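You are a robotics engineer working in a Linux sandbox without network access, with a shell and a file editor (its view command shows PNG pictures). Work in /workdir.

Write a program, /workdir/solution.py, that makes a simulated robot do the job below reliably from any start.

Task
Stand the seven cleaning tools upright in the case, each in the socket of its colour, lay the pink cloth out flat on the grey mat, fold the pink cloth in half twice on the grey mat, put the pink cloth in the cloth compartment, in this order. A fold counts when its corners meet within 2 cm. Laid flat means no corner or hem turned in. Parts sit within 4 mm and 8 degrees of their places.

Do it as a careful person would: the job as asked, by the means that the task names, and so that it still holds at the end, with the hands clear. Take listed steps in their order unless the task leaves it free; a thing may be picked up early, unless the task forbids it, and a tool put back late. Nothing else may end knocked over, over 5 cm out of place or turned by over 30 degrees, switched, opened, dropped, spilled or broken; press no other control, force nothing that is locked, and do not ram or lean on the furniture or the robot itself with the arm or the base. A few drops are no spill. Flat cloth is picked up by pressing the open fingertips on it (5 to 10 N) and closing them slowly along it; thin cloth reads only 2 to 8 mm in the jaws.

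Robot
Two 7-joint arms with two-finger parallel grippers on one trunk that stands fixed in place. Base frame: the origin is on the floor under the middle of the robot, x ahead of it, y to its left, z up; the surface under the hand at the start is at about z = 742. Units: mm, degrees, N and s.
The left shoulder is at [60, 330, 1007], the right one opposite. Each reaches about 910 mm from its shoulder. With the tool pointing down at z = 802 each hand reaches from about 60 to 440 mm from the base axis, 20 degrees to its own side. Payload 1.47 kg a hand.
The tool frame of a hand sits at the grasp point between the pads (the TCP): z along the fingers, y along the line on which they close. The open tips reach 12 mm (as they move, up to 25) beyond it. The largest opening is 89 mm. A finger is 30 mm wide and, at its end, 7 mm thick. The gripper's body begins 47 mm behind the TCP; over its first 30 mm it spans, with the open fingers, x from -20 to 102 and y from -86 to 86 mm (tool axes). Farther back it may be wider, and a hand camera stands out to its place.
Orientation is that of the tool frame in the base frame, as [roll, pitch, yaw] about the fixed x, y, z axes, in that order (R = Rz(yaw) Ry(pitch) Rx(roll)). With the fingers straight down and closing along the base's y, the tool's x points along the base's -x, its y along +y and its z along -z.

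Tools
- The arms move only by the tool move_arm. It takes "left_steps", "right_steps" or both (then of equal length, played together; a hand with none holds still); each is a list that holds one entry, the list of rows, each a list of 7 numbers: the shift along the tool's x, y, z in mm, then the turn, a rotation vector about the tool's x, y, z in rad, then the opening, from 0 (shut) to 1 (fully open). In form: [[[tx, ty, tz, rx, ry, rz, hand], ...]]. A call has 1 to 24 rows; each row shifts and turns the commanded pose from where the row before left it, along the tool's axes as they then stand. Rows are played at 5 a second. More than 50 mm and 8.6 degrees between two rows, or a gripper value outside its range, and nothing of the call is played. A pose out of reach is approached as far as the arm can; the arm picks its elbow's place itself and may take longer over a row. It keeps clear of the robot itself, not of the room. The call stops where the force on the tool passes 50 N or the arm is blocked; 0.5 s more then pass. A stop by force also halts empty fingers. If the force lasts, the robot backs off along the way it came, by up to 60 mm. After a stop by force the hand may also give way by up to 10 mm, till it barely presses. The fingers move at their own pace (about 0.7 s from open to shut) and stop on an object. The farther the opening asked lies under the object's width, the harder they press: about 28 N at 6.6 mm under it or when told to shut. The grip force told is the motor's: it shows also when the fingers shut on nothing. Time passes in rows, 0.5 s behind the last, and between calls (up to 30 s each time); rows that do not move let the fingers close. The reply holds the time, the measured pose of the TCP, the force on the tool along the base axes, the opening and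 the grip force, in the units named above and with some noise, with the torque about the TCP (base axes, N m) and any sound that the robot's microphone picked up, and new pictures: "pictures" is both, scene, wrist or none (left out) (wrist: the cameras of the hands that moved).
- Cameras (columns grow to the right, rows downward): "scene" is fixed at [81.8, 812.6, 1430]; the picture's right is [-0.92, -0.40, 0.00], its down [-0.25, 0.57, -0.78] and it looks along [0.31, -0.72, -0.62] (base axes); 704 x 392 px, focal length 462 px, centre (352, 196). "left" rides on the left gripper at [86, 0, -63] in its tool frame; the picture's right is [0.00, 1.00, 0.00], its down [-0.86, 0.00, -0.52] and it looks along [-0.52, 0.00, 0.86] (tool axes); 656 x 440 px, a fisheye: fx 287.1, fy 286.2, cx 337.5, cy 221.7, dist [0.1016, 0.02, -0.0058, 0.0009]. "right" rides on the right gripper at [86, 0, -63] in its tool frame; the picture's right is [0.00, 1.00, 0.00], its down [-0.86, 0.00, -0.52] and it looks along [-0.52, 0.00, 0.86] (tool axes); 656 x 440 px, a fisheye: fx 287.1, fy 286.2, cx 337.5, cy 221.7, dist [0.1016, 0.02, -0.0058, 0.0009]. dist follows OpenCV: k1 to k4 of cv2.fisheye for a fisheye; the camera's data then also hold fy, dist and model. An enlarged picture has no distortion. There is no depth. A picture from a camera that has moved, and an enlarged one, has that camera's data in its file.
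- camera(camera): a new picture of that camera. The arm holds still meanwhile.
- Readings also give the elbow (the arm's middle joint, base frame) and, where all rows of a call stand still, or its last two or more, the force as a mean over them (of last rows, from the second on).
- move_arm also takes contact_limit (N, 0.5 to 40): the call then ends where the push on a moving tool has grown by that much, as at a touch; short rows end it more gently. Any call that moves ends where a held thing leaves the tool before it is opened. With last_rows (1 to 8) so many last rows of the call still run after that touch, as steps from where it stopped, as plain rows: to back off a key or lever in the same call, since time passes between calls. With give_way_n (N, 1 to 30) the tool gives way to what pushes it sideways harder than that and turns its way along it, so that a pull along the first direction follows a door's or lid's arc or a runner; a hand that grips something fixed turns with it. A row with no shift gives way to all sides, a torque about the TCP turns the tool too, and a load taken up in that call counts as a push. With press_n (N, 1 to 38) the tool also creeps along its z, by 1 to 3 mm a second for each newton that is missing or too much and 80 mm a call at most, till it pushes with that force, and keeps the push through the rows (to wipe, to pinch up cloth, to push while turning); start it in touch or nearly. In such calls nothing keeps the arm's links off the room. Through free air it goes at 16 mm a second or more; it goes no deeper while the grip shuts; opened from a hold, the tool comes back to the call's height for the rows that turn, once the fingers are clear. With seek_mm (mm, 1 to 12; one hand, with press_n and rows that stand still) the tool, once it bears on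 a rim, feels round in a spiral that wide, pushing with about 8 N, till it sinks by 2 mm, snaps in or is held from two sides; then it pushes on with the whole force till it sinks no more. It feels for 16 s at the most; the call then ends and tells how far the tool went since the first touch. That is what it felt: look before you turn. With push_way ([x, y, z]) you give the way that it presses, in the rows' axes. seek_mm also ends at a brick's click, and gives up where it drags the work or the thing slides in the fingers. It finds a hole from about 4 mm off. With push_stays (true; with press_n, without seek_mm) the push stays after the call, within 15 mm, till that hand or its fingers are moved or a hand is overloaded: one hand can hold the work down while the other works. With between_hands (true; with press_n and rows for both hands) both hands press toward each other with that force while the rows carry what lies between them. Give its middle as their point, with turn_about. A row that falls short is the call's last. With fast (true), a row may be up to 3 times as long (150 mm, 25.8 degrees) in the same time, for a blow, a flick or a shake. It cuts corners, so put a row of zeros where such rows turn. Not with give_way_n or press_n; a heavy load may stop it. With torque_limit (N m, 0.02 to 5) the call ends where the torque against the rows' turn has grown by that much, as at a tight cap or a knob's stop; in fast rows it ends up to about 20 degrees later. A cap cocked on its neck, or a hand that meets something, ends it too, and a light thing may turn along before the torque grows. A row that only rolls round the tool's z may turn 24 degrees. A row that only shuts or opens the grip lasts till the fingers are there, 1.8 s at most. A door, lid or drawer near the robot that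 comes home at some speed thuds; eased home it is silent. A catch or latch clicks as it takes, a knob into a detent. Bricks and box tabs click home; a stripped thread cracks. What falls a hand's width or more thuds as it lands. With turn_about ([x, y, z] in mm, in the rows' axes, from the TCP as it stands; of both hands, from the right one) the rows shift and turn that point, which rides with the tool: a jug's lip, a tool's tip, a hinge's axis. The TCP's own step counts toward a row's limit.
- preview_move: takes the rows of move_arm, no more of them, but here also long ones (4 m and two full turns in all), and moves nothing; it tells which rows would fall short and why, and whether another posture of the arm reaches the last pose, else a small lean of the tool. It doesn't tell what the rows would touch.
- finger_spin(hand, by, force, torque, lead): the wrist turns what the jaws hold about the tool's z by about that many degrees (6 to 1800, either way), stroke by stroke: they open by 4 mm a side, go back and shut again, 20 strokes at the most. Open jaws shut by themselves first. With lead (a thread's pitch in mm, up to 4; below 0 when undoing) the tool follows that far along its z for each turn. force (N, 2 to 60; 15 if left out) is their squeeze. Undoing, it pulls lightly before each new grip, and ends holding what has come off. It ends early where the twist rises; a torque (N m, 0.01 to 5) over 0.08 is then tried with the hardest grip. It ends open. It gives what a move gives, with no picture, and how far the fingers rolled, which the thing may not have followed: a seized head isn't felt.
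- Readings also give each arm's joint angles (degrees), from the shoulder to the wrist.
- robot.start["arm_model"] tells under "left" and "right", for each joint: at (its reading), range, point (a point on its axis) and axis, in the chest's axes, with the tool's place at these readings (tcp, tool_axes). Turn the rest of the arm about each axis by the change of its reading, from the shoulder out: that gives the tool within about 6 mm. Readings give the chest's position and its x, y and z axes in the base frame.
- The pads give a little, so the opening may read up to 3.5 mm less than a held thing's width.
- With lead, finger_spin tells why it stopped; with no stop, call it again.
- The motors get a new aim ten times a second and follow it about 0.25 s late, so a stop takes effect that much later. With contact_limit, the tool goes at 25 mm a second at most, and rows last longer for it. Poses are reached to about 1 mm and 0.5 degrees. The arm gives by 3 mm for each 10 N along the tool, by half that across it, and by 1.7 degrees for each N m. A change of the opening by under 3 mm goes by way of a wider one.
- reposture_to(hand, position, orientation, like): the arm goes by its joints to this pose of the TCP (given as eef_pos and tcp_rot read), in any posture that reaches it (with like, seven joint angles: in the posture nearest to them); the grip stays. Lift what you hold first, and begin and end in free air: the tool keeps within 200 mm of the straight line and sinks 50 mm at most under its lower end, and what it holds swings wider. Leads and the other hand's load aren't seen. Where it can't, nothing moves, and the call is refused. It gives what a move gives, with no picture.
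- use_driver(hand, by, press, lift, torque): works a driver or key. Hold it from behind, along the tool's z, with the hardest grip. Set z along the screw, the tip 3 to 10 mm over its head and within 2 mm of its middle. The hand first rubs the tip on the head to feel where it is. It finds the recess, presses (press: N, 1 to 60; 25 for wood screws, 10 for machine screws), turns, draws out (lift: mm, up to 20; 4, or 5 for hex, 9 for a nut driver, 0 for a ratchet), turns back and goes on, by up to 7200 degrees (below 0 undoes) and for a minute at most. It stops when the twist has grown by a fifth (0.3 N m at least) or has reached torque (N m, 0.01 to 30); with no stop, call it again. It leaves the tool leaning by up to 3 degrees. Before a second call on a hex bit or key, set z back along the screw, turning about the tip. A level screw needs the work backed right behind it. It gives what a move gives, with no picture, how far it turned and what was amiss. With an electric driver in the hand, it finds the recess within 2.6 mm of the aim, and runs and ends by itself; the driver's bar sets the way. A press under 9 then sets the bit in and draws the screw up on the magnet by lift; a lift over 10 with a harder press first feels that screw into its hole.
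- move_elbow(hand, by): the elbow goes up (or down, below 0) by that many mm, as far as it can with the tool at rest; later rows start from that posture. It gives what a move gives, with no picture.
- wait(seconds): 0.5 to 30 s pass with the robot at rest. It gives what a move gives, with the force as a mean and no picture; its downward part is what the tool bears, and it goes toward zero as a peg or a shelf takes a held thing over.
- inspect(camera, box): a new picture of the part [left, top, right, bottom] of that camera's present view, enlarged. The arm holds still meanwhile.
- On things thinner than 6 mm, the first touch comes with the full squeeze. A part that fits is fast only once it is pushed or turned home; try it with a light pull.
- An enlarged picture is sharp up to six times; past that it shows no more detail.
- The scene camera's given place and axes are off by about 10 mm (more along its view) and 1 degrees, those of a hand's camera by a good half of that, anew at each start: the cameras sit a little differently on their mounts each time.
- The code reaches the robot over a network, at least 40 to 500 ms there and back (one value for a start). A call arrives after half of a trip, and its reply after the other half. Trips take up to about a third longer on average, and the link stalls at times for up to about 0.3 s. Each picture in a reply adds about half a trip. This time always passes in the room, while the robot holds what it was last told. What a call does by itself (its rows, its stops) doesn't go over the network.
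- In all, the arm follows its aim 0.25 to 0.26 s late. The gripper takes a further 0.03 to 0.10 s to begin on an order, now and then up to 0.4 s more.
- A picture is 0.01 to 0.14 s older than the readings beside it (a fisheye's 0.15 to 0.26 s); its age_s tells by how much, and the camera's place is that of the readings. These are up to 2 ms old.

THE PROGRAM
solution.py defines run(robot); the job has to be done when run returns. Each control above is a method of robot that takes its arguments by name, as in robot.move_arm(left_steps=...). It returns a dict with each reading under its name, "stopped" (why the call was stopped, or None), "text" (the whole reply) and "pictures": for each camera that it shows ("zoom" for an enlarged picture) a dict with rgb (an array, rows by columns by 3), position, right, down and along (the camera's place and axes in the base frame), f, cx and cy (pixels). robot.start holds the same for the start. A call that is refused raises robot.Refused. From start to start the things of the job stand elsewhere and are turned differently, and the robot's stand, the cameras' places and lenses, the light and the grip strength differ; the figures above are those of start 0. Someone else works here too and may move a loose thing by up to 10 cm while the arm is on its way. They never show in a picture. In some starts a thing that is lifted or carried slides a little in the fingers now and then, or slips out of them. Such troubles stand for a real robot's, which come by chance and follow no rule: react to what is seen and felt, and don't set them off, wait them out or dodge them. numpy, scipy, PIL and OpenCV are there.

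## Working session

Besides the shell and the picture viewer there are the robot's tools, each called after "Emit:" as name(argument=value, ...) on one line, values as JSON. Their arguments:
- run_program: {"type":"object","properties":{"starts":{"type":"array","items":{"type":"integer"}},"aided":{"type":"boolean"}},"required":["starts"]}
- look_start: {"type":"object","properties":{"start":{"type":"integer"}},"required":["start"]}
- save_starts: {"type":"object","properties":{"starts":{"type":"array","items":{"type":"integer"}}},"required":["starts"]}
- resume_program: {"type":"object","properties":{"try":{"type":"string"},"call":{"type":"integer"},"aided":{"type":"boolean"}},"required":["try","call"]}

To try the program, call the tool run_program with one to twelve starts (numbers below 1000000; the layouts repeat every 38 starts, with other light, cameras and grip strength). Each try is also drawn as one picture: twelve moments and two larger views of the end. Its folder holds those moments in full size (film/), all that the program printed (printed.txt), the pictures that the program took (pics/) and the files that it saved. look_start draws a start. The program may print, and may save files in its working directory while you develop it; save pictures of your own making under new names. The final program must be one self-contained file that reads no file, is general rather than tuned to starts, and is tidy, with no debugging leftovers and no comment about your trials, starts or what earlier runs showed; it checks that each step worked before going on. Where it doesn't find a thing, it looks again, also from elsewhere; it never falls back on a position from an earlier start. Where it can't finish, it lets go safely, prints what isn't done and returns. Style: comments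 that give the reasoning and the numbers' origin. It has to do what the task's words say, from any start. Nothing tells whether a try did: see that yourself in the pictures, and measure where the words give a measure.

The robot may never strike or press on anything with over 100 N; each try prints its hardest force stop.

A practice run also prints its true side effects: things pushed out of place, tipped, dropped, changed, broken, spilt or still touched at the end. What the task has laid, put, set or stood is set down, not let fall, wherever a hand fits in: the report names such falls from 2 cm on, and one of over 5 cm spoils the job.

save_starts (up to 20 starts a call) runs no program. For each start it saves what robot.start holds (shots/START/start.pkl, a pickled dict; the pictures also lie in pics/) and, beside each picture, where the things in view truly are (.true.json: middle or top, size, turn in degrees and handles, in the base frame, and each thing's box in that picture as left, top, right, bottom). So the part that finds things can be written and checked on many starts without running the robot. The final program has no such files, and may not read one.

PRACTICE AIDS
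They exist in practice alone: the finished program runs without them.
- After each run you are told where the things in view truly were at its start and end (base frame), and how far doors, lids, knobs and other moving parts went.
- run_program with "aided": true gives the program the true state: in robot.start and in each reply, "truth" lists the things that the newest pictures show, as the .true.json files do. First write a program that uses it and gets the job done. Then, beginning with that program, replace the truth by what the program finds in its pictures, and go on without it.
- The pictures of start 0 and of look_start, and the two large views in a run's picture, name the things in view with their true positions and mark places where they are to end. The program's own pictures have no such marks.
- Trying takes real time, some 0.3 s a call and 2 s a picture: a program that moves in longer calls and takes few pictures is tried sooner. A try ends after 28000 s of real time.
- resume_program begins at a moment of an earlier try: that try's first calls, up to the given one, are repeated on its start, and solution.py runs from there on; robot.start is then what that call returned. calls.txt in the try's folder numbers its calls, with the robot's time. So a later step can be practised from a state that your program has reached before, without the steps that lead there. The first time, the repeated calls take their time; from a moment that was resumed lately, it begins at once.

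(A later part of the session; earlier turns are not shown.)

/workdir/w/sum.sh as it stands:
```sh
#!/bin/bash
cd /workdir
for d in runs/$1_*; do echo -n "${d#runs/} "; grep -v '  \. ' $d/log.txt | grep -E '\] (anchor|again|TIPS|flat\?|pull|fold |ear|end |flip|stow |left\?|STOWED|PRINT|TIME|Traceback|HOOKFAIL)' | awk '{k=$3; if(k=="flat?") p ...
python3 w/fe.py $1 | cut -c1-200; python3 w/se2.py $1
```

```bash
cd /workdir; w/sum.sh 100 2>&1 | cut -c1-900; python3 w/fe.py 100 099 098 | cut -c1-250
```

```text
100_304 <[5990s] the purple dropper bottle has been moved> 23 +l 78 p100 p<[367588s] the left arm fell short> 97 p101 p101 p102 p<[445721s] the left arm fell short> 100 ear 100 E81 p82 p82 p87 E74 p87 p92 p98 p<[7011172s] the left arm fell short> 100 ear 100 fold flip 27 TIME 
100_305 28 +l 66 p78 p90 p94 p91 p95 p97 E87 p102 p101 fold flip T19/33 T26/33 26 +l 31 +r 56 TIME 
100_306 30 87 p102 p102 fold flip T8/11 T12/11 T6/11 stow left?0.0 T5/9 <[441746s] FORCED [2, 3, 5, 5, 7, 9]> STOWEDFalse 23 72 p92 p94 p93 p93 p97 p99 ear 99 ear 99 ear 99 E89 p103 p102 ear 102 TIME 
100_307 28 80 p101 p102 ear 102 fold flip T2/19 T7/19 T18/19 stow left?0.0 T43/31 STOWEDFalse <[471800s] the cloth is no longer where it was> <[486824s] the cloth is no longer where it was> <[501847s] the cloth is no longer where it was> <[516869s] the cloth is no longer where it was> <[532896s] the cloth is no longer where it was> <[547921s] the cloth is no longer where it was> <[562944s] the cloth is no longer where it was> <[577965s] the cloth is no longer where it was> 19 +l 59 84 TIME 
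100_308 <[6092s] the green gel pot is no longer where it was> <[210309s] stopped in row 5 (left hand): the held thing left the tool; > <[248365s] stopped in row 4 (left hand): the force on the tool passed i> <[318474s] the red air duster is no longer where it was> <[340504s] the red air duster is no longer where it was> <[362535s] the red air duster is no longer where it was> <[384566s] the red air duster is no longer where it was> <[406597s] the red air duster is no longer where it was> <[428626s] the red air duster is no longer where it was> <[450656s] the red air duster is no longer where it was> <[472686s] the red air duster is no longer where it was> <[494716s] the red air duster is no 
100_309 28 80 p82 p81 p103 fold flip T14/16 T13/16 T11/16 stow left?0.74 <[428788s] a corner of the cloth stayed on the mat> 22 +l +r +l +r 88 p102 fold 83 p102 fold flip T8/15 T8/15 T9/15 stow left?0.0 T30/31 STOWEDFalse 18 TIME 
100_310 <[6092s] the green gel pot is no longer where it was> 25 72 p99 p102 fold flip T8/25 T21/25 24 85 p102 ear 102 fold flip 26 74 p83 p86 p86 E76 p101 ear 101 ear 101 ear 101 fold flip T16/26 T10/26 T24/26 25 TIME 
100_311 33 88 p102 p102 fold flip T6/12 T8/12 T12/12 stow left?0.0 T20/31 STOWEDFalse 24 <[487851s] the cloth hangs bunched up> 26 82 p102 p102 fold flip T6/5 T9/5 T5/5 stow left?0.0 T7/13 T10/13 T10/13 STOWEDTrue <[7371332s] The kit is packed.> 
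100_312 28 +r +r +r 77 p101 p102 fold flip T22/22 26 34 E+l +r 47 TIME 
100_313 26 +r +r 82 p96 p99 fold flip T6/15 T13/15 T11/15 stow left?0.0 T12/53 T16/53 T14/53 <[498847s] FORCED [6, 12, 17, 42, 43, 53]> STOWEDFalse 24 +l 70 p75 p80 E82 p100 TIME 
100_314 27 74 p95 p98 p102 fold flip T3/7 T4/7 T3/7 stow left?0.0 T10/11 T11/11 T14/11 STOWEDTrue <[481945s] The kit is packed.> 
100_315 28 80 p100 p101 fold flip T4/8 T7/8 T3/8 stow left?0.0 T16/20 T15/20 T20/20 STOWEDFalse <[455725s] the cloth is no longer where it was> <[471748s] the cloth is no longer where it was> <[486772s] the cloth is no longer where it was> <[501796s] the cloth is no longer where it was> <[516820s] the cloth is no longer where it was> <[531844s] the cloth is no longer where it was> <[546868s] the cloth is no longer where it was> <[561892s] the cloth is no longer where it was> <[576912s] the cloth is no longer where it was> <[591936s] the cloth is no longer where it was> <[606961s] the cloth is no longer where it was> <[621983s] the cloth is no longer where it was> <[6361007s] the cloth is no 

100_304 [12,12] g2.5 g2.2 o19 o22 F1:21 [11,-4,16][-20,-3,8] s[136,138,268,279] m8 F2:35 [[15,30,13],[5,27,18],[24,19,18]] s[134,138,144,165] m12
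100_305 [12,11] g2.5 g3.3 o26 o26 F1:25 [12,-22,5][0,-3,0] s[123,140,275,279] m8 F2:33 [[15,-24,1],[14,9,7],[13,3,10]] s[138,138,142,146] m8 g9.6 g3.0 g3.2 g3.9 g2.4 g3.1 g3.2 g3.6 g2.7
100_306 [12,12] g3.6 g3.1 o7 o7 F1:6 [0,-1,2][1,4,5] s[125,126,274,277] m8 F2:11 [[-1,1,1],[8,3,7],[6,3,9]] s[128,130,139,143] m3
100_307 [12,12] g3.1 g2.3 o12 o18 F1:18 [-1,-3,0][5,1,18] s[123,142,272,277] m6 F2:19 [[0,2,1],[-7,-3,3],[-13,-3,14]] s[139,140,141,141] m3
100_309 [12,12] g3.2 g3.4 o3 o10 F1:11 [0,1,1][2,-6,10] s[125,126,276,277] m6 F2:16 [[-1,0,1],[8,8,3],[8,3,14]] s[128,129,137,145] m5
100_309 [12,12] g3.1 g10.8 F1:0 
100_309 [12,12] g3.0 g2.3 o9 o16 F1:15 [-2,-6,3][1,-8,13] s[122,142,274,280] m4 F2:15 [[7,0,0],[4,-5,0],[-1,-7,11]] s[137,139,140,143] m4
100_310 [12,12] g3.3 g3.1 o11 o17 F1:18 [6,8,3][-7,1,17] s[125,130,274,278] m6 F2:25 [[6,5,0],[10,-4,4],[3,3,25]] s[127,132,141,142] m2 g9.8 g2.8 g2.5
100_310 [12,12] g2.8 g3.9 o10 o13 F1:14 [5,-5,8][-4,-9,10] s[121,144,274,278] m6 F2:27 [[11,25,5],[5,25,6],[13,16,14]] s[132,134,142,156] m10 g9.9 g2.9 g3.3 g3.2 g2.3
100_310 [12,12] g3.0 g2.5 o18 o19 F1:19 [13,-15,2][11,6,8] s[121,139,274,276] m8 F2:26 [[12,-13,1],[2,-14,15],[-8,-12,19]] s[134,138,141,143] m7
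100_311 [12,12] g3.1 g3.2 o4 o9 F1:10 [4,0,2][3,-5,9] s[125,126,274,276] m8 F2:12 [[3,0,2],[2,-3,5],[1,-6,11]] s[128,129,139,139] m3
100_311 [12,12] g2.2 g2.1 o4 o4 F1:4 [-2,-1,1][2,-3,3] s[137,140,273,280] m3 F2:5 [[0,3,2],[-2,-1,2],[-3,-1,4]] s[132,139,140,146] m2
100_312 [11,11] g2.9 g2.5 o7 o8 F1:10 [1,4,4][7,-1,8] s[121,144,268,278] m11 F2:22 [[0,4,3],[-13,-10,9],[-15,-9,13]] s[137,137,141,143] m10 g5.5 g1.9 g2.4 g2.0 g9.1 g2.0 g8.5 g3.2 g8.0
100_313 [11,12] g3.3 g3.8 o6 o9 F1:11 [2,0,2][1,-1,11] s[125,126,272,278] m6 F2:15 [[1,1,1],[6,-2,5],[5,-2,14]] s[125,129,139,141] m2
100_314 [12,12] g3.1 g3.6 o5 o4 F1:5 [-1,-4,0][-1,2,5] s[126,126,272,277] m5 F2:7 [[0,3,1],[0,6,4],[-1,4,6]] s[126,130,139,141] m2
100_315 [12,12] g3.6 g3.4 o7 o9 F1:11 [4,0,2][4,2,11] s[125,126,271,274] m8 F2:8 [[3,1,1],[6,-1,4],[4,2,7]] s[121,132,138,141] m4
100_306 0.0 4.2 P 11 ( -9, -2, 1) (-11, -2, 2) ( -7,  6, 8) ( -8,  4,10) |H 28 [-11. -19. -28.] |S  9 ( -1,  2, 5) ( -1,  2, 7) (  1,  0, 9)
100_307 0.0 3.4 P 19 ( -3,  8, 1) ( -4, 10, 2) ( -6,  1, 4) (-11, -3,15) |H224 [-206. -213. -220.] |S 31 (-20, 11, 0) (-24,  4, 0) (-32,  1, 1)
100_309 0.0 3.2 P 16 ( -6, -7, 1) ( -7, -8, 2) ( -7,  4, 4) ( -3,  1,15) |H 23 [-18. -11. -20.] |S 31 ( -3, 31,-6) (  0, 32,-4) ( -7, 29,-4)
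100_309 0.0 4.1 P 15 (-11,  4, 3) ( -6,  9, 3) ( -4,  3, 3) ( -6, -2,14) |H 23 [ 2.  9. 20.] |S 31 (  4,  2,-2) (  7,  3, 0) (  7,-29, 4)
100_311 0.0 3.4 P 12 (-12,  3, 1) (-10,  6, 3) ( -9,  3, 6) ( -7,  0,12) |H 41 [-14. -20. -38.] |S 31 (  3,  4, 1) (  9, -2, 6) ( 21,-14,19)
100_311 0.0 4.0 P  5 ( -9,  2, 6) (-11,  4, 8) (-10,  0, 8) (-11, -1,10) |H 24 [-11.  -9. -23.] |S 13 (  2,  1, 2) (  1, -5, 1) (  4, -2,13)
100_313 0.0 6.0 P 15 (-12, -3, 1) (-12, -1, 2) ( -7,  1, 6) ( -7,  0,15) |H 41 [-18. -28. -39.] |S 53 (-37,-38, 1) (-31,-30, 8) (-26,-31,13)
100_314 0.0 4.0 P  7 ( -8, -2, 1) (-11, -1, 2) (-13,  1, 5) (-12, -1, 7) |H 20 [-17. -12. -20.] |S 11 (  3,  3, 7) (  5,  3, 8) (  7,  1, 9)
100_315 0.0 4.4 P  8 (-12, -2, 1) (-11,  1, 2) ( -8,  2, 5) (-11,  2, 8) |H 19 [-14. -14. -18.] |S 20 (-18, -2,-1) (-13,-10, 0) (-12,-16, 6)

098_238 [12,12] g2.8 g2.9 o11 o10 F1:13 [-3,-4,0][-8,7,8] s[128,138,264,279] m10 F2:12 [[0,4,1],[-5,-1,5],[7,1,6]] s[130,136,140,145] m8
098_242 [12,12] g4.0 g3.1 o3 o6 F1:7 [2,-1,2][3,-3,6] s[124,125,273,274] m9 F2:11 [[2,-1,2],[3,-2,5],[1,-5,10]] s[125,128,139,140] m3
098_245 [12,12] g2.2 g3.3 o14 o14 F1:14 [4,-11,9][-9,2,4] s[121,126,272,285] m6 F2:17 [[5,-8,9],[0,-6,10],[10,1,14]] s[123,124,138,145] m4
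098_249 [11,11] g3.2 g3.1 o8 o13 F1:15 [1,3,3][3,-11,10] s[125,128,275,276] m10 F2:29 [[0,3,1],[4,-3,8],[-2,-19,20]] s[127,138,141,143] m5
098_250 [12,12] g3.1 g2.3 o4 o11 F1:13 [1,0,4][0,-5,12] s[123,134,270,275] m5 F2:19 [[0,0,2],[-5,-3,6],[-3,-7,18]] s[130,134,142,145] m6
098_252 [12,12] g2.5 g3.2 o49 o49 F1:49 [-43,-24,0][-5,6,29] s[124,161,266,272] m14
098_253 [11,11] g2.3 g3.0 o19 o25 F1:25 [-4,-10,0][-24,4,9] s[126,139,274,279] m6 F2:40 [[5,22,0],[10,16,3],[36,18,7]] s[139,141,141,150] m12
098_255 [12,12] g2.4 g2.4 o3 o3 F1:3 [3,-1,2][2,-2,1] s[138,139,270,276] m5 F2:10 [[9,4,2],[2,-2,2],[6,-1,3]] s[136,139,141,144] m6
098_261 [12,12] g2.9 g6.8 F1:0 
098_261 [12,12] g2.8 g2.9 o7 o8 F1:8 [-6,-1,2][4,-1,7] s[122,143,276,279] m4 F2:17 [[-2,-5,0],[11,6,0],[4,4,2]] s[128,140,140,144] m7
098_263 [12,12] g3.1 g3.6 o5 o5 F1:6 [2,-1,2][0,4,5] s[126,126,274,275] m8 F2:11 [[0,-3,2],[5,0,6],[9,1,7]] s[123,141,142,143] m4
098_282 [11,20] g3.3 g3.1 o33 o38 F1:40 [-15,19,4][-3,13,38] s[128,145,273,274] m14
099_268 [12,12] g3.0 g3.4 o6 o6 F1:6 [5,-1,3][5,3,3] s[125,127,274,275] m7 F2:10 [[5,-1,2],[3,-4,7],[0,-3,10]] s[126,132,134,143] m4
099_270 [12,12] g3.4 g3.4 o11 o12 F1:13 [-5,2,8][3,8,11] s[124,127,275,280] m3 F2:8 [[-4,5,2],[-4,2,3],[-5,4,6]] s[129,129,140,141] m3
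099_273 [12,12] g3.3 g2.7 o7 o13 F1:14 [-2,-3,0][-5,-3,13] s[127,129,277,279] m5 F2:11 [[2,2,1],[-4,1,4],[4,2,11]] s[129,130,141,142] m4
099_276 [11,11] g3.1 g2.5 o4 o3 F1:3 [0,2,1][3,0,1] s[122,144,272,276] m7 F2:7 [[-1,2,1],[-7,0,3],[-4,3,3]] s[135,141,142,142] m4
099_281 [12,12] g3.7 g3.3 o8 o8 F1:9 [1,1,1][3,2,9] s[124,126,272,276] m9 F2:13 [[1,1,2],[7,3,10],[3,4,13]] s[125,128,139,142] m1
099_295 [12,12] g8.4 g2.7 F1:0 
099_295 [12,12] g9.0 g2.7 F1:0 
099_296 [12,12] g10.5 g4.4 F1:0 
100_304 [12,12] g2.5 g2.2 o19 o22 F1:21 [11,-4,16][-20,-3,8] s[136,138,268,279] m8 F2:35 [[15,30,13],[5,27,18],[24,19,18]] s[134,138,144,165] m12
100_305 [12,11] g2.5 g3.3 o26 o26 F1:25 [12,-22,5][0,-3,0] s[123,140,275,279] m8 F2:33 [[15,-24,1],[14,9,7],[13,3,10]] s[138,138,142,146] m8 g9.6 g3.0 g3.2 g3.9 g2.4 g3.1 g3.2 g3.6 g2.7
100_306 [12,12] g3.6 g3.1 o7 o7 F1:6 [0,-1,2][1,4,5] s[125,126,274,277] m8 F2:11 [[-1,1,1],[8,3,7],[6,3,9]] s[128,130,139,143] m3
100_307 [12,12] g3.1 g2.3 o12 o18 F1:18 [-1,-3,0][5,1,18] s[123,142,272,277] m6 F2:19 [[0,2,1],[-7,-3,3],[-13,-3,14]] s[139,140,141,141] m3
100_309 [12,12] g3.2 g3.4 o3 o10 F1:11 [0,1,1][2,-6,10] s[125,126,276,277] m6 F2:16 [[-1,0,1],[8,8,3],[8,3,14]] s[128,129,137,145] m5
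100_309 [12,12] g3.1 g10.8 F1:0 
100_309 [12,12] g3.0 g2.3 o9 o16 F1:15 [-2,-6,3][1,-8,13] s[122,142,274,280] m4 F2:15 [[7,0,0],[4,-5,0],[-1,-7,11]] s[137,139,140,143] m4
100_310 [12,12] g3.3 g3.1 o11 o17 F1:18 [6,8,3][-7,1,17] s[125,130,274,278] m6 F2:25 [[6,5,0],[10,-4,4],[3,3,25]] s[127,132,141,142] m2 g9.8 g2.8 g2.5
100_310 [12,12] g2.8 g3.9 o10 o13 F1:14 [5,-5,8][-4,-9,10] s[121,144,274,278] m6 F2:27 [[11,25,5],[5,25,6],[13,16,14]] s[132,134,142,156] m10 g9.9 g2.9 g3.3 g3.2 g2.3
100_310 [12,12] g3.0 g2.5 o18 o19 F1:19 [13,-15,2][11,6,8] s[121,139,274,276] m8 F2:26 [[12,-13,1],[2,-14,15],[-8,-12,19]] s[134,138,141,143] m7
100_311 [12,12] g3.1 g3.2 o4 o9 F1:10 [4,0,2][3,-5,9] s[125,126,274,276] m8 F2:12 [[3,0,2],[2,-3,5],[1,-6,11]] s[128,129,139,139] m3
100_311 [12,12] g2.2 g2.1 o4 o4 F1:4 [-2,-1,1][2,-3,3] s[137,140,273,280] m3 F2:5 [[0,3,2],[-2,-1,2],[-3,-1,4]] s[132,139,140,146] m2
100_312 [11,11] g2.9 g2.5 o7 o8 F1:10 [1,4,4][7,-1,8] s[121,144,268,278] m11 F2:22 [[0,4,3],[-13,-10,9],[-15,-9,13]] s[137,137,141,143] m10 g5.5 g1.9 g2.4 g2.0 g9.1 g2.0 g8.5 g3.2 g8.0
100_313 [11,12] g3.3 g3.8 o6 o9 F1:11 [2,0,2][1,-1,11] s[125,126,272,278] m6 F2:15 [[1,1,1],[6,-2,5],[5,-2,14]] s[125,129,139,141] m2
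100_314 [12,12] g3.1 g3.6 o5 o4 F1:5 [-1,-4,0][-1,2,5] s[126,126,272,277] m5 F2:7 [[0,3,1],[0,6,4],[-1,4,6]] s[126,130,139,141] m2
100_315 [12,12] g3.6 g3.4 o7 o9 F1:11 [4,0,2][4,2,11] s[125,126,271,274] m8 F2:8 [[3,1,1],[6,-1,4],[4,2,7]] s[121,132,138,141] m4
```

```bash
cd /workdir; cat w/se2.py; cat w/res.py w/cfgs.py | head -60
```

```text
import sys,re,glob,numpy as np
np.set_printoptions(precision=0,suppress=True,linewidth=200)
def rot(P,t):
    t=np.radians(t); return np.c_[P[:,0]*np.cos(t)+P[:,1]*np.sin(t),-P[:,0]*np.sin(t)+P[:,1]*np.cos(t),P[:,2]]
def mx(P): return np.linalg.norm(P[:,None]-P,axis=-1).max()
f=lambda P:' '.join('(%3d,%3d,%2d)'%tuple(np.round(p)) for p in P)
for r in sys.argv[1:]:
  for d in sorted(glob.glob(f'/workdir/runs/{r}*')):
    A=open(d+'/log.txt').read()
    for m in re.finditer(r'\] stow (?:\[-?1\] )?(?:\[[^]]*\] )?(\S+) (\S+) \S+ (\S+) \[np.float64\(([\d.]+)',A):
      try:
        L=A[m.start():]; t0,t1=float(m[1]),float(m[2])
        P=np.array(eval(re.findall(r'truth (\[.*\]\])',A[:m.start()])[-1]),float)
        l=[x for x in L[:L.index('pinched')].split('\n') if "'press_n': 8" in x][-1]
        tcp=np.array(re.search(r'[LR] \[([^]]*)\]',l)[1].split(),float); tcp[2]=742
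        H=np.array(eval(re.search(r'hang max \d+ (\[.*\]\])',L)[1]),float)
        S=np.array(eval(re.findall(r'truth (\[.*\]\])',L[:L.index('STOWED')])[-1]),float)
        g=re.search(r'pinched . (\S+)',L)[1]
        o=np.argsort(P[:,2]); P,H,S=rot(P[o]-tcp,t0),H[o],rot(S[o],t1)
        print(d.split('/')[-1].replace('_start','_').ljust(7),m[4][:3],g,'P%3d'%mx(P),f(P),'|H%3d'%mx(H),H[0,2]-H[1:,2],'|S%3d'%mx(S),f(S[1:]-S[0]))
      except Exception as e: print(d,repr(e))
def resumed(robot, mounts, mat, case):
    rig=Rig(Spy(robot)); site=Site(rig)
    for h,m in zip(rig.hands,mounts): h.mount=np.array(m)
    site.mat=Frame(np.array(mat,float),0); site.case=Frame(np.array(case[:2],float),case[2]); site.tools={k:site.socket(k) for k in KINDS}
    rig.robot.camera(camera='scene'); site.tools.update({k:Tool(k,at_height(TRUTH[k.name]['centre'],TRUTH[k.name]['foot_top_z'][0]),UP) for k in KINDS if k.name in TRUTH})
    return site
CFGS={605:([[-7.07, -4.42, -9.7, -0.27, 0.46, -0.1], [-1.23, -2.15, -1.1, -0.12, 0.36, 0.23]], [560.0, -155.0], [618.0, 244.0, -94.0]),
741:([[-0.43, -1.73, 4.53, -0.34, -0.32, 0.14], [1.87, 3.43, -2.78, -0.24, -0.18, 0.1]], [510.0, -155.0], [621.0, 272.0, -159.0]),
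608:([[3.16, 4.57, -6.27, -0.17, -0.27, -0.03], [1.0, -3.99, -2.93, -0.59, 0.04, 0.47]], [510.0, -155.0], [567.0, 186.0, 16.0]),
733:([[-8.91, -2.18, -4.4, 0.67, 0.11, -0.07], [0.86, -0.39, 10.5, -0.03, 0.18, -0.58]], [510.0, -155.0], [613.0, 196.0, -111.0])}
def cfg(robot): return CFGS[min(CFGS,key=lambda t:abs(t-robot.start['time_s']))]
_ORDER=[None]
def layers(site,name,goal):
    site.rig.robot.camera(camera='scene'); C=ctruth()
    if _ORDER[0] is None: _ORDER[0]=np.argsort(C[:,2])
    C=C[_ORDER[0]]; log('ST',name,max(cspread()[0]),np.c_[goal.to_local(C),C[:,2]-site.ground(C[:1])[0]].round().astype(int).tolist(),TRUTH['pink cloth']['top_z']-746)
```

```bash
cd /workdir; for r in 080 081 082 083 084 085 086 087 088 089 090 091 092 093 094 095 096 097 098 099; do d=$(ls -d runs/${r}_* | head -1); echo "== $r $(ls -d runs/${r}_* | wc -l) $(grep -h -E '^GATHERS|^CFG|^PACKET_PATH' $d/solution.py | tr '\n' ' ' | cut -c1-260)"; python3 w/se2.py $r 2>/dev/null | cut -c1-170; done
```

```text
== 080 1 PACKET_PATH = ((105, 290, -45), (105, 165, -45), (80, 130, -38), (50, 88, -28), (20, 42, -15), (0, 12, -5)) CFG=([[4.55, 6.32, 8.73, -0.13, 0.51, -1.38], [1.26, 6.89, -6.73, -0.18, 0.92, -0.99]], [560.0, -155.0], [618.0, 244.0, -94.0]) 
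080_7   0.0 5.7 P 11 (-11,  3, 1) (-11,  2, 2) (-13, -1, 8) (-10, -1,12) |H 19 [ -5.  -5. -19.] |S 18 ( -2,  4, 1) (  2, -3,10) (  1,-13, 9)
== 081 12 PACKET_PATH = ((152, 290, -45), (152, 180, -45), (136, 135, -40), (85, 75, -30), (28, 30, -15), (0, 12, -5)) 
081_38  0.0 6.0 P 19 ( -8, -5, 1) ( -1, -8,11) ( -6,  3,12) ( -1, -2,19) |H 16 [-13. -13. -13.] |S 13 (  4,  3, 5) (  4,  1, 9) (  9, -1,10)
081_42  0.0 6.2 P 12 ( -8,  2, 1) (-10,  0, 3) ( -3, -4, 4) ( -8, -3,12) |H 30 [-15. -15. -30.] |S 18 (-10,  0, 5) (-10, -9, 4) ( -9,-13, 9)
081_44  0.0 4.7 P 15 ( -3, -4, 1) ( -5, 10, 1) ( -3, -4, 8) ( -6, -1,12) |H243 [-219. -224. -239.] |S 76 (-44, 62, 0) (-47, 42, 0) (-49, 44, 4)
081_46  0.0 3.6 P 11 (-10,  3, 1) (-11,  5, 5) ( -1,  1, 8) ( -7,  2, 9) |H 18 [ -9. -11. -18.] |S 19 (  2, 12, 6) ( 16,  8, 7) ( 13,  1, 8)
081_51  0.0 3.0 P 21 ( -8,  5, 1) (  7,-10, 2) ( -4, -4, 3) ( -1,  8, 9) |H 28 [ 12.  -6. -16.] |S 12 ( 10,  1,-1) (  3, -1, 2) (  5,  3,10)
081_55  0.0 4.1 P 24 ( -7, -5, 1) (  5, 14,12) ( -4,  1,13) ( -4,  1,16) |H 13 [ 6. -3.  0.] |S 17 (  7,  7, 1) (  0, -6, 1) ( -3, -8, 2)
081_60  10. 5.5 P 16 ( -6,  4, 1) (-10,  7, 7) ( -7,  1,15) ( -9,  5,17) |H198 [-190. -195. -196.] |S 53 (-18, 51, 0) (-14, 40, 4) (-15, 33, 4)
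081_73  0.0 5.2 P 14 ( -8,  1, 1) ( -7, -1, 3) ( -2,  2, 3) ( -3, 10,11) |H 19 [-19. -11. -10.] |S 16 ( 10, -5,10) (  6, -4, 7) ( 11, 10, 7)
== 082 8 PACKET_PATH = ((152, 290, -45), (152, 180, -45), (136, 135, -40), (85, 75, -30), (28, 30, -15), (0, 12, -5)) 
== 083 1 PACKET_PATH = ((152, 290, -45), (152, 180, -45), (136, 135, -40), (85, 75, -30), (28, 30, -15), (0, 12, -5)) CFG=([[4.55, 6.32, 8.73, -0.13, 0.51, -1.38], [1.26, 6.89, -6.73, -0.18, 0.92, -0.99]], [560.0, -155.0], [618.0, 244.0, -94.0]) 
083_7   10. 4.2 P 11 (-19,  7, 1) (-18,  5, 2) (-20,  3, 8) (-17,  2,12) |H241 [-206. -215. -234.] |S 71 (-20, 50, 0) (-20, 68, 6) (-19, 43,11)
== 084 1 PACKET_PATH = ((145, 285, -42), (145, 168, -42), (130, 125, -37), (82, 68, -27), (28, 25, -12), (0, 7, -2)) CFG=([[4.55, 6.32, 8.73, -0.13, 0.51, -1.38], [1.26, 6.89, -6.73, -0.18, 0.92, -0.99]], [560.0, -155.0], [618.0, 244.0, -94.0]) 
084_7   3.0 6.9 P 11 (-22,  3, 1) (-22,  2, 2) (-24,  0, 8) (-20, -1,12) |H219 [-194. -205. -217.] |S 47 (-19, 25, 0) (-21, 22, 4) (-24, 39,13)
== 085 1 PACKET_PATH = ((145, 285, -42), (145, 168, -42), (130, 125, -37), (82, 68, -27), (28, 25, -12), (0, 7, -2)) CFG=([[4.55, 6.32, 8.73, -0.13, 0.51, -1.38], [1.26, 6.89, -6.73, -0.18, 0.92, -0.99]], [560.0, -155.0], [618.0, 244.0, -94.0]) 
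085_7   3.0 6.4 P 11 (-22,  6, 1) (-22,  5, 2) (-24,  3, 8) (-21,  2,12) |H 31 [ -8. -17. -30.] |S 12 (  1,  3, 1) ( -1, -2, 8) (  2, -7, 9)
== 086 12 PACKET_PATH = ((145, 285, -42), (145, 168, -42), (130, 125, -37), (82, 68, -27), (28, 25, -12), (0, 7, -2)) 
== 087 12 PACKET_PATH = ((145, 285, -42), (145, 168, -42), (130, 125, -37), (82, 68, -27), (28, 25, -12), (0, 7, -2)) 
087_45  3.0 4.4 P 12 (-19,  1, 1) (-23,  6, 1) (-23, -5, 7) (-18,  5,12) |H 40 [-12. -21. -40.] |S 23 ( -4,  6, 1) (  5,-11, 1) ( 10, -7,14)
087_66  3.0 5.8 P 11 (-26,  2, 1) (-26,  2, 3) (-24,  1,10) (-23, -3,11) |H 11 [ -7. -11.  -9.] |S 21 (  6, -8, 5) (  8, -8,11) ( 10,-18, 8)
087_67  3.0 5.7 P 11 (-26,  1, 1) (-19,  2, 9) (-19,  6, 9) (-22,  1, 9) |H 32 [-31. -25. -20.] |S 14 ( 11,  1, 9) (  9,  6, 9) (  1,  3, 7)
087_68  3.0 7.0 P 18 (-26,  4, 1) (-22,  6, 3) (-21,  4, 6) (-19,  2,18) |H 19 [-18. -13. -18.] |S 14 ( -2, 12, 4) (  1,  5, 5) (  1, -2, 8)
087_69  3.0 6.1 P 13 (-21,  2, 1) (-23,  5, 2) (-22,  5, 4) (-24,  2,14) |H 19 [-12. -12. -15.] |S 18 (  2, 18, 3) (  4, 13, 3) (  2,  6, 9)
087_72  3.0 6.4 P 10 (-28,  1, 1) (-27,  3, 3) (-25,  4, 6) (-27,  3,11) |H 32 [-22. -29. -31.] |S 36 (  2,  0, 5) ( 13,  5, 8) ( 31,-16,12)
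087_88  3.0 4.6 P 18 (-16, 14, 1) (-14, 16, 3) (-19,  7,11) (-18,  1,15) |H 27 [-12. -24. -27.] |S 22 ( -6,  7, 0) ( -6,-11, 3) ( -7,-14, 5)
087_91  3.0 5.0 P 18 (-29, -2, 1) (-28, -2, 3) (-23,  2,11) (-14, -1,12) |H 19 [-16. -19. -13.] |S 17 (  2, -4,10) ( 12, -6,12) ( 12, -5,11)
087_94  2.9 7.1 P 12 (-26, -1, 1) (-26,  2,10) (-23, -2,12) (-23, -1,13) |H 18 [ -1.  -6. -15.] |S 18 (  9,  9, 0) (  5,  2, 6) (  8,-10, 2)
== 088 1 PACKET_PATH = ((145, 285, -42), (145, 168, -42), (130, 125, -37), (82, 68, -27), (28, 25, -12), (0, 7, -2)) CFGS={605:([[-7.07, -4.42, -9.7, -0.27, 0.46, -0.1], [-1.23, -2.15, -1.1, -0.12, 0.36, 0.23]], [560.0, -155.0], [618.0, 244.0, -94.0]), 
/workdir/runs/088_start72 ValueError('substring not found')
== 089 1 PACKET_PATH = ((145, 285, -42), (145, 168, -42), (130, 125, -37), (82, 68, -27), (28, 25, -12), (0, 7, -2)) CFGS={605:([[-7.07, -4.42, -9.7, -0.27, 0.46, -0.1], [-1.23, -2.15, -1.1, -0.12, 0.36, 0.23]], [560.0, -155.0], [618.0, 244.0, -94.0]), 
/workdir/runs/089_start72 ValueError('substring not found')
== 090 1 PACKET_PATH = ((145, 285, -42), (145, 168, -42), (130, 125, -37), (82, 68, -27), (28, 25, -12), (0, 7, -2)) CFGS={605:([[-7.07, -4.42, -9.7, -0.27, 0.46, -0.1], [-1.23, -2.15, -1.1, -0.12, 0.36, 0.23]], [560.0, -155.0], [618.0, 244.0, -94.0]), 
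== 091 1 PACKET_PATH = ((145, 285, -42), (145, 168, -42), (130, 125, -37), (82, 68, -27), (28, 25, -12), (0, 7, -2)) CFGS={605:([[-7.07, -4.42, -9.7, -0.27, 0.46, -0.1], [-1.23, -2.15, -1.1, -0.12, 0.36, 0.23]], [560.0, -155.0], [618.0, 244.0, -94.0]), 
== 092 1 PACKET_PATH = ((145, 285, -42), (145, 168, -42), (130, 125, -37), (82, 68, -27), (28, 25, -12), (0, 7, -2)) CFGS={605:([[-7.07, -4.42, -9.7, -0.27, 0.46, -0.1], [-1.23, -2.15, -1.1, -0.12, 0.36, 0.23]], [560.0, -155.0], [618.0, 244.0, -94.0]), 
== 093 1 PACKET_PATH = ((145, 285, -42), (145, 168, -42), (130, 125, -37), (82, 68, -27), (28, 25, -12), (0, 7, -2)) CFGS={605:([[-7.07, -4.42, -9.7, -0.27, 0.46, -0.1], [-1.23, -2.15, -1.1, -0.12, 0.36, 0.23]], [560.0, -155.0], [618.0, 244.0, -94.0]), 
== 094 12 PACKET_PATH = ((152, 290, -45), (152, 178, -45), (136, 133, -40), (85, 74, -30), (28, 29, -15), (0, 10, -4)) 
094_152 3.0 2.9 P 22 (  1, -8, 1) ( -8,  1, 2) (  0, -9,10) ( -6,  7,16) |H233 [-226. -213. -228.] |S 38 (-38, -4, 7) (-22, -9, 2) (-36,  6, 4)
094_153 2.9 3.9 P  9 ( -8, -6, 1) ( -6, -2, 2) (-10,  1, 3) (-10,  3, 3) |H 17 [-14. -17. -12.] |S 11 ( -7,  5, 6) (  1, -4, 6) (  0,  0, 6)
094_155 3.0 6.8 P  6 (-15, -2, 1) (-14, -1, 3) (-12,  1, 6) (-11, -2, 6) |H 25 [ -6. -25. -13.] |S 14 (  0,  2, 1) (  7,  3,12) (  4, -3, 7)
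094_157 3.0 4.6 P  7 (-12,  5, 1) (-11,  6, 3) (-10,  1, 5) (-10,  1, 7) |H 26 [ -5. -14. -24.] |S 10 (  3,  6, 1) (  1,  8, 3) (  2,  7, 8)
094_160 3.0 4.9 P  8 (-13,  0, 1) (-12,  2, 5) (-11,  3, 6) ( -9,  6, 6) |H 18 [-18. -17. -13.] |S 11 (  2,  1, 9) (  4, -7, 6) (  6,  3,10)
094_163 3.0 5.3 P 21 ( -8, -2, 1) (-10,  2, 1) ( -6, -2, 7) ( -3, -7,19) |H255 [-224. -228. -249.] |S100 (-54, 81, 0) (-56, 83, 1) (-57, 82,13)
094_165 3.0 5.0 P 10 (-12,  2, 1) (-12, -1, 2) (-14,  1, 2) (-12,  3,11) |H 17 [ -4.  -6. -17.] |S 69 (-30, 46,-1) (-31, 62,-1) (-32, 57, 2)
094_171 3.0 3.6 P 11 (-11,  9, 1) (-15,  1, 4) (-10,  2, 5) ( -8,  0, 7) |H 24 [-20. -19. -23.] |S 31 ( 13, 26,12) ( 12,  4, 9) ( 16,  0,11)
094_178 3.0 8.6 P 13 (-12,  6, 1) (-11,  7, 9) (-10, -2,11) ( -7,  0,12) |H238 [-215. -220. -227.] |S116 (-73, 91,-5) (-78, 77, 1) (-76, 70, 0)
094_183 3.0 2.4 P 21 (-10, -6, 6) ( -2, 13,10) ( -2, 12,11) (  5,  2,14) |H251 [ -3. 244. 245.] |S160 ( -4,  4,-1) ( 96, 47,-5) (151, 45, 3)
094_188 3.0 3.5 P  7 (-11,  1, 1) (-12,  3, 2) ( -9,  0, 6) (-14,  1, 7) |H230 [-213. -215. -229.] |S 64 (-20, 61, 0) (-20, 46, 0) (-19, 40, 2)
== 095 1 PACKET_PATH = ((152, 290, -45), (152, 178, -45), (136, 133, -40), (85, 74, -30), (28, 29, -15), (0, 10, -4)) CFGS={605:([[-7.07, -4.42, -9.7, -0.27, 0.46, -0.1], [-1.23, -2.15, -1.1, -0.12, 0.36, 0.23]], [560.0, -155.0], [618.0, 244.0, -94.0]), 
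== 096 1 PACKET_PATH = ((152, 290, -45), (152, 178, -45), (136, 133, -40), (85, 74, -30), (28, 29, -15), (0, 10, -4)) GATHERS = ((66, 13), (70, 16), (76, 19), (84, 23)) CFGS={605:([[-7.07, -4.42, -9.7, -0.27, 0.46, -0.1], [-1.23, -2.15, -1.1, -0.12, 0.36, 0.23]], [560.
096_72  0.0 1.9 P 10 ( -4,  1, 1) ( -3,  2, 3) ( -1,  3, 6) ( -3,  2,11) |H 42 [-32. -34. -41.] |S 27 (  9,-26, 2) (  0,-10, 8) (  2, -8,12)
096_72  0.0 3.5 P 30 (-14,  5, 1) (-11, -1, 9) ( -9,  6,19) ( -4,  5,30) |H 42 [-32. -34. -41.] |S 27 (  9,-26, 2) (  0,-10, 8) (  2, -8,12)
== 097 12 PACKET_PATH = ((152, 290, -45), (152, 178, -45), (136, 133, -40), (85, 74, -30), (28, 29, -15), (0, 10, -4)) GATHERS = ((66, 13), (70, 16), (76, 19), (84, 23)) 
097_154 0.0 3.7 P  9 (-10,  0, 1) ( -9, -2, 3) ( -6,  4, 8) ( -7,  1,10) |H 25 [ -5. -17. -22.] |S 12 (  0,  6, 0) (  3,  1, 6) (  3, -4, 7)
097_156 0.0 6.1 P  6 ( -9,  0, 2) ( -7,  5, 4) ( -9, -1, 6) (-10,  2, 8) |H 30 [-17. -25. -30.] |S 15 (  5, -1, 9) (  3, -5,10) (  5, -5,14)
097_158 0.0 3.3 P 12 ( -9, -3, 1) (-10, -4, 3) ( -5,  7, 5) ( -8,  5,10) |H 26 [ -8. -14. -25.] |S 17 (  2, -5, 1) (  8,  2, 4) (  9, -1,15)
097_158 0.0 3.1 P 29 (-16,  8, 1) (-13, -4, 9) ( -9,  0,17) ( -9,  2,29) |H 26 [ -8. -14. -25.] |S 17 (  2, -5, 1) (  8,  2, 4) (  9, -1,15)
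097_161 0.0 4.7 P 14 ( -4,  2, 1) ( -4,  9, 1) ( -7,  0, 8) (-11,  1,11) |H240 [-204. -211. -235.] |S 54 ( -7, 38, 0) (-12, 45, 3) (-10, 50,19)
097_170 0.0 5.6 P  7 (-10, -1, 1) (-11, -2, 5) (-12,  3, 6) ( -8, -1, 8) |H 32 [-14. -18. -32.] |S 14 ( -3,  3, 6) (  3,  4, 8) (  7,  5,12)
097_172 0.0 2.2 P 24 ( -2, 11, 1) (  5, -1, 9) (  0,-11,11) ( -4, 13,11) |H 17 [-14.   1.  -7.] |S 18 (  7, -2, 4) ( -1, -4, 5) (  1, 13,-1)
097_175 0.0 5.9 P 12 ( -8, -7, 1) (-10,  5, 1) (-11,  0, 2) ( -5, -7, 3) |H 24 [-18. -22. -17.] |S 16 (  3, -3, 2) (  5, -7, 3) (  9,-13, 0)
097_180 0.0 3.6 P 11 ( -6,  0, 1) ( -5, -4, 1) ( -8,  7, 2) ( -1,  7, 4) |H 11 [-4.  7.  6.] |S  8 (  0, -2, 1) (  1,  6, 0) (  3,  6, 1)
097_184 0.0 5.6 P  6 ( -6, -5, 1) ( -7, -3, 2) ( -4,  0, 4) ( -8, -1, 5) |H 21 [  1.  -6. -20.] |S 14 (  2,  3, 4) (  6,  0, 9) (  8, -4,12)
/workdir/runs/097_start186 TypeError("'NoneType' object is not subscriptable")
/workdir/runs/097_start186 TypeError("'NoneType' object is not subscriptable")
== 098 12 PACKET_PATH = ((152, 290, -45), (152, 178, -45), (136, 133, -40), (85, 74, -30), (28, 29, -15), (0, 10, -4)) GATHERS = ((68, 15), (72, 17), (78, 20), (84, 23)) 
098_238 0.0 6.0 P 12 (-11,  3, 1) (-14,  5, 2) (-13, -2, 6) ( -7,  9, 7) |H 36 [ -7. -13. -36.] |S 18 (-13, -9, 0) ( -9,-12, 1) (  0,  0, 9)
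098_242 0.0 4.5 P 11 (-17, -1, 1) (-15, -1, 3) (-13,  0, 6) (-12, -4,11) |H 20 [-12.  -9. -19.] |S 30 (-16, 19, 0) (-14, 23, 2) (-14, 27, 5)
098_245 0.0 3.4 P 17 (-12,  1, 1) ( -3,  0,10) ( -8, -3,11) ( -7, 10,15) |H 27 [-11. -20. -19.] |S 16 (  7, -8, 8) ( 13, -5,10) ( 10, -8, 8)
098_249 0.0 5.1 P 29 ( -9,  4, 1) (-11,  6, 2) ( -4,  5, 9) (  4,-10,21) |H 51 [-16. -10. -28.] |S 44 ( -1,  8, 9) (  8,  1, 9) ( 34,-16,22)
098_250 0.0 5.0 P 19 ( -9,  7, 1) ( -9,  7, 3) (-11,  1, 7) ( -6,  0,19) |H 25 [ -3. -10. -25.] |S 22 ( -2,  5, 1) (  0, -1,11) (  5, -9,18)
098_255 0.0 5.2 P 10 (-11, -9, 1) ( -8,  1, 3) ( -8, -8, 3) ( -6, -5, 4) |H 32 [-11. -12. -32.] |S 21 (  5,  8, 6) (  3,  5, 3) ( 19, -8, 6)
098_261 0.0 4.8 P 17 ( -9,  3, 1) ( -7, -2, 1) ( -6, 15, 1) ( -9,  9, 3) |H 18 [-1. 16.  0.] |S 13 (  2, -4, 0) (  2,  8, 0) (  1,  9, 4)
098_263 0.0 5.8 P 11 (-14, -2, 1) (-12, -4, 3) (-11,  2, 7) ( -9,  6, 8) |H 27 [  4.  -7. -23.] |S 14 (  4, -3, 2) (  9, -4, 8) ( 10, -4,10)
== 099 12 PACKET_PATH = ((152, 290, -45), (152, 178, -45), (136, 133, -40), (85, 74, -30), (28, 29, -15), (0, 10, -4)) GATHERS = ((66, 13), (70, 16), (76, 19), (84, 23)) 
099_268 0.0 3.6 P 10 (-10,  1, 1) ( -6,  4, 3) ( -5,  0, 8) ( -8, -1,11) |H 27 [ -2. -12. -25.] |S 28 (  0,  4, 2) (  6, -8,11) ( 13,-18,14)
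099_270 0.0 4.2 P  8 ( -4,  0, 1) (-11,  0, 3) ( -8, -2, 4) (-10, -1, 7) |H 39 [-26. -21. -39.] |S 17 ( -4, -9, 3) ( -1,-17, 0) ( -1,-15, 6)
099_270 0.0 7.3 P 23 (-16,  2,12) (-12, 12,16) (-13,  0,20) (-16, -1,35) |H 39 [-26. -21. -39.] |S 17 ( -4, -9, 3) ( -1,-17, 0) ( -1,-15, 6)
099_273 0.0 3.7 P 11 (-11, -1, 1) (-11,  2, 2) (-14, -3, 5) ( -9,  3,12) |H 30 [-11. -25. -30.] |S 12 (  0,  8, 0) (  2,  1, 8) (  5,  5,10)
099_276 0.0 5.2 P  7 ( -4,  2, 1) ( -6,  3, 2) ( -8, -3, 4) ( -8,  1, 4) |H  9 [-7.  1. -8.] |S 13 (  1,  6, 5) (  8, -5, 5) (  5,  2, 7)
099_276 0.0 4.0 P 14 ( -8,  7, 1) (-13,  5, 5) ( -8, 13, 6) (-14,  0, 7) |H  9 [-8. -7.  1.] |S 13 (  5,  2, 7) (  1,  6, 5) (  8, -5, 5)
099_281 0.0 6.6 P 13 ( -8, -3, 1) ( -8, -2, 3) ( -6,  4,11) ( -9,  2,14) |H 28 [-12. -19. -28.] |S 13 (  0,  2, 4) (  3,  0, 9) (  4,  1,13)
```

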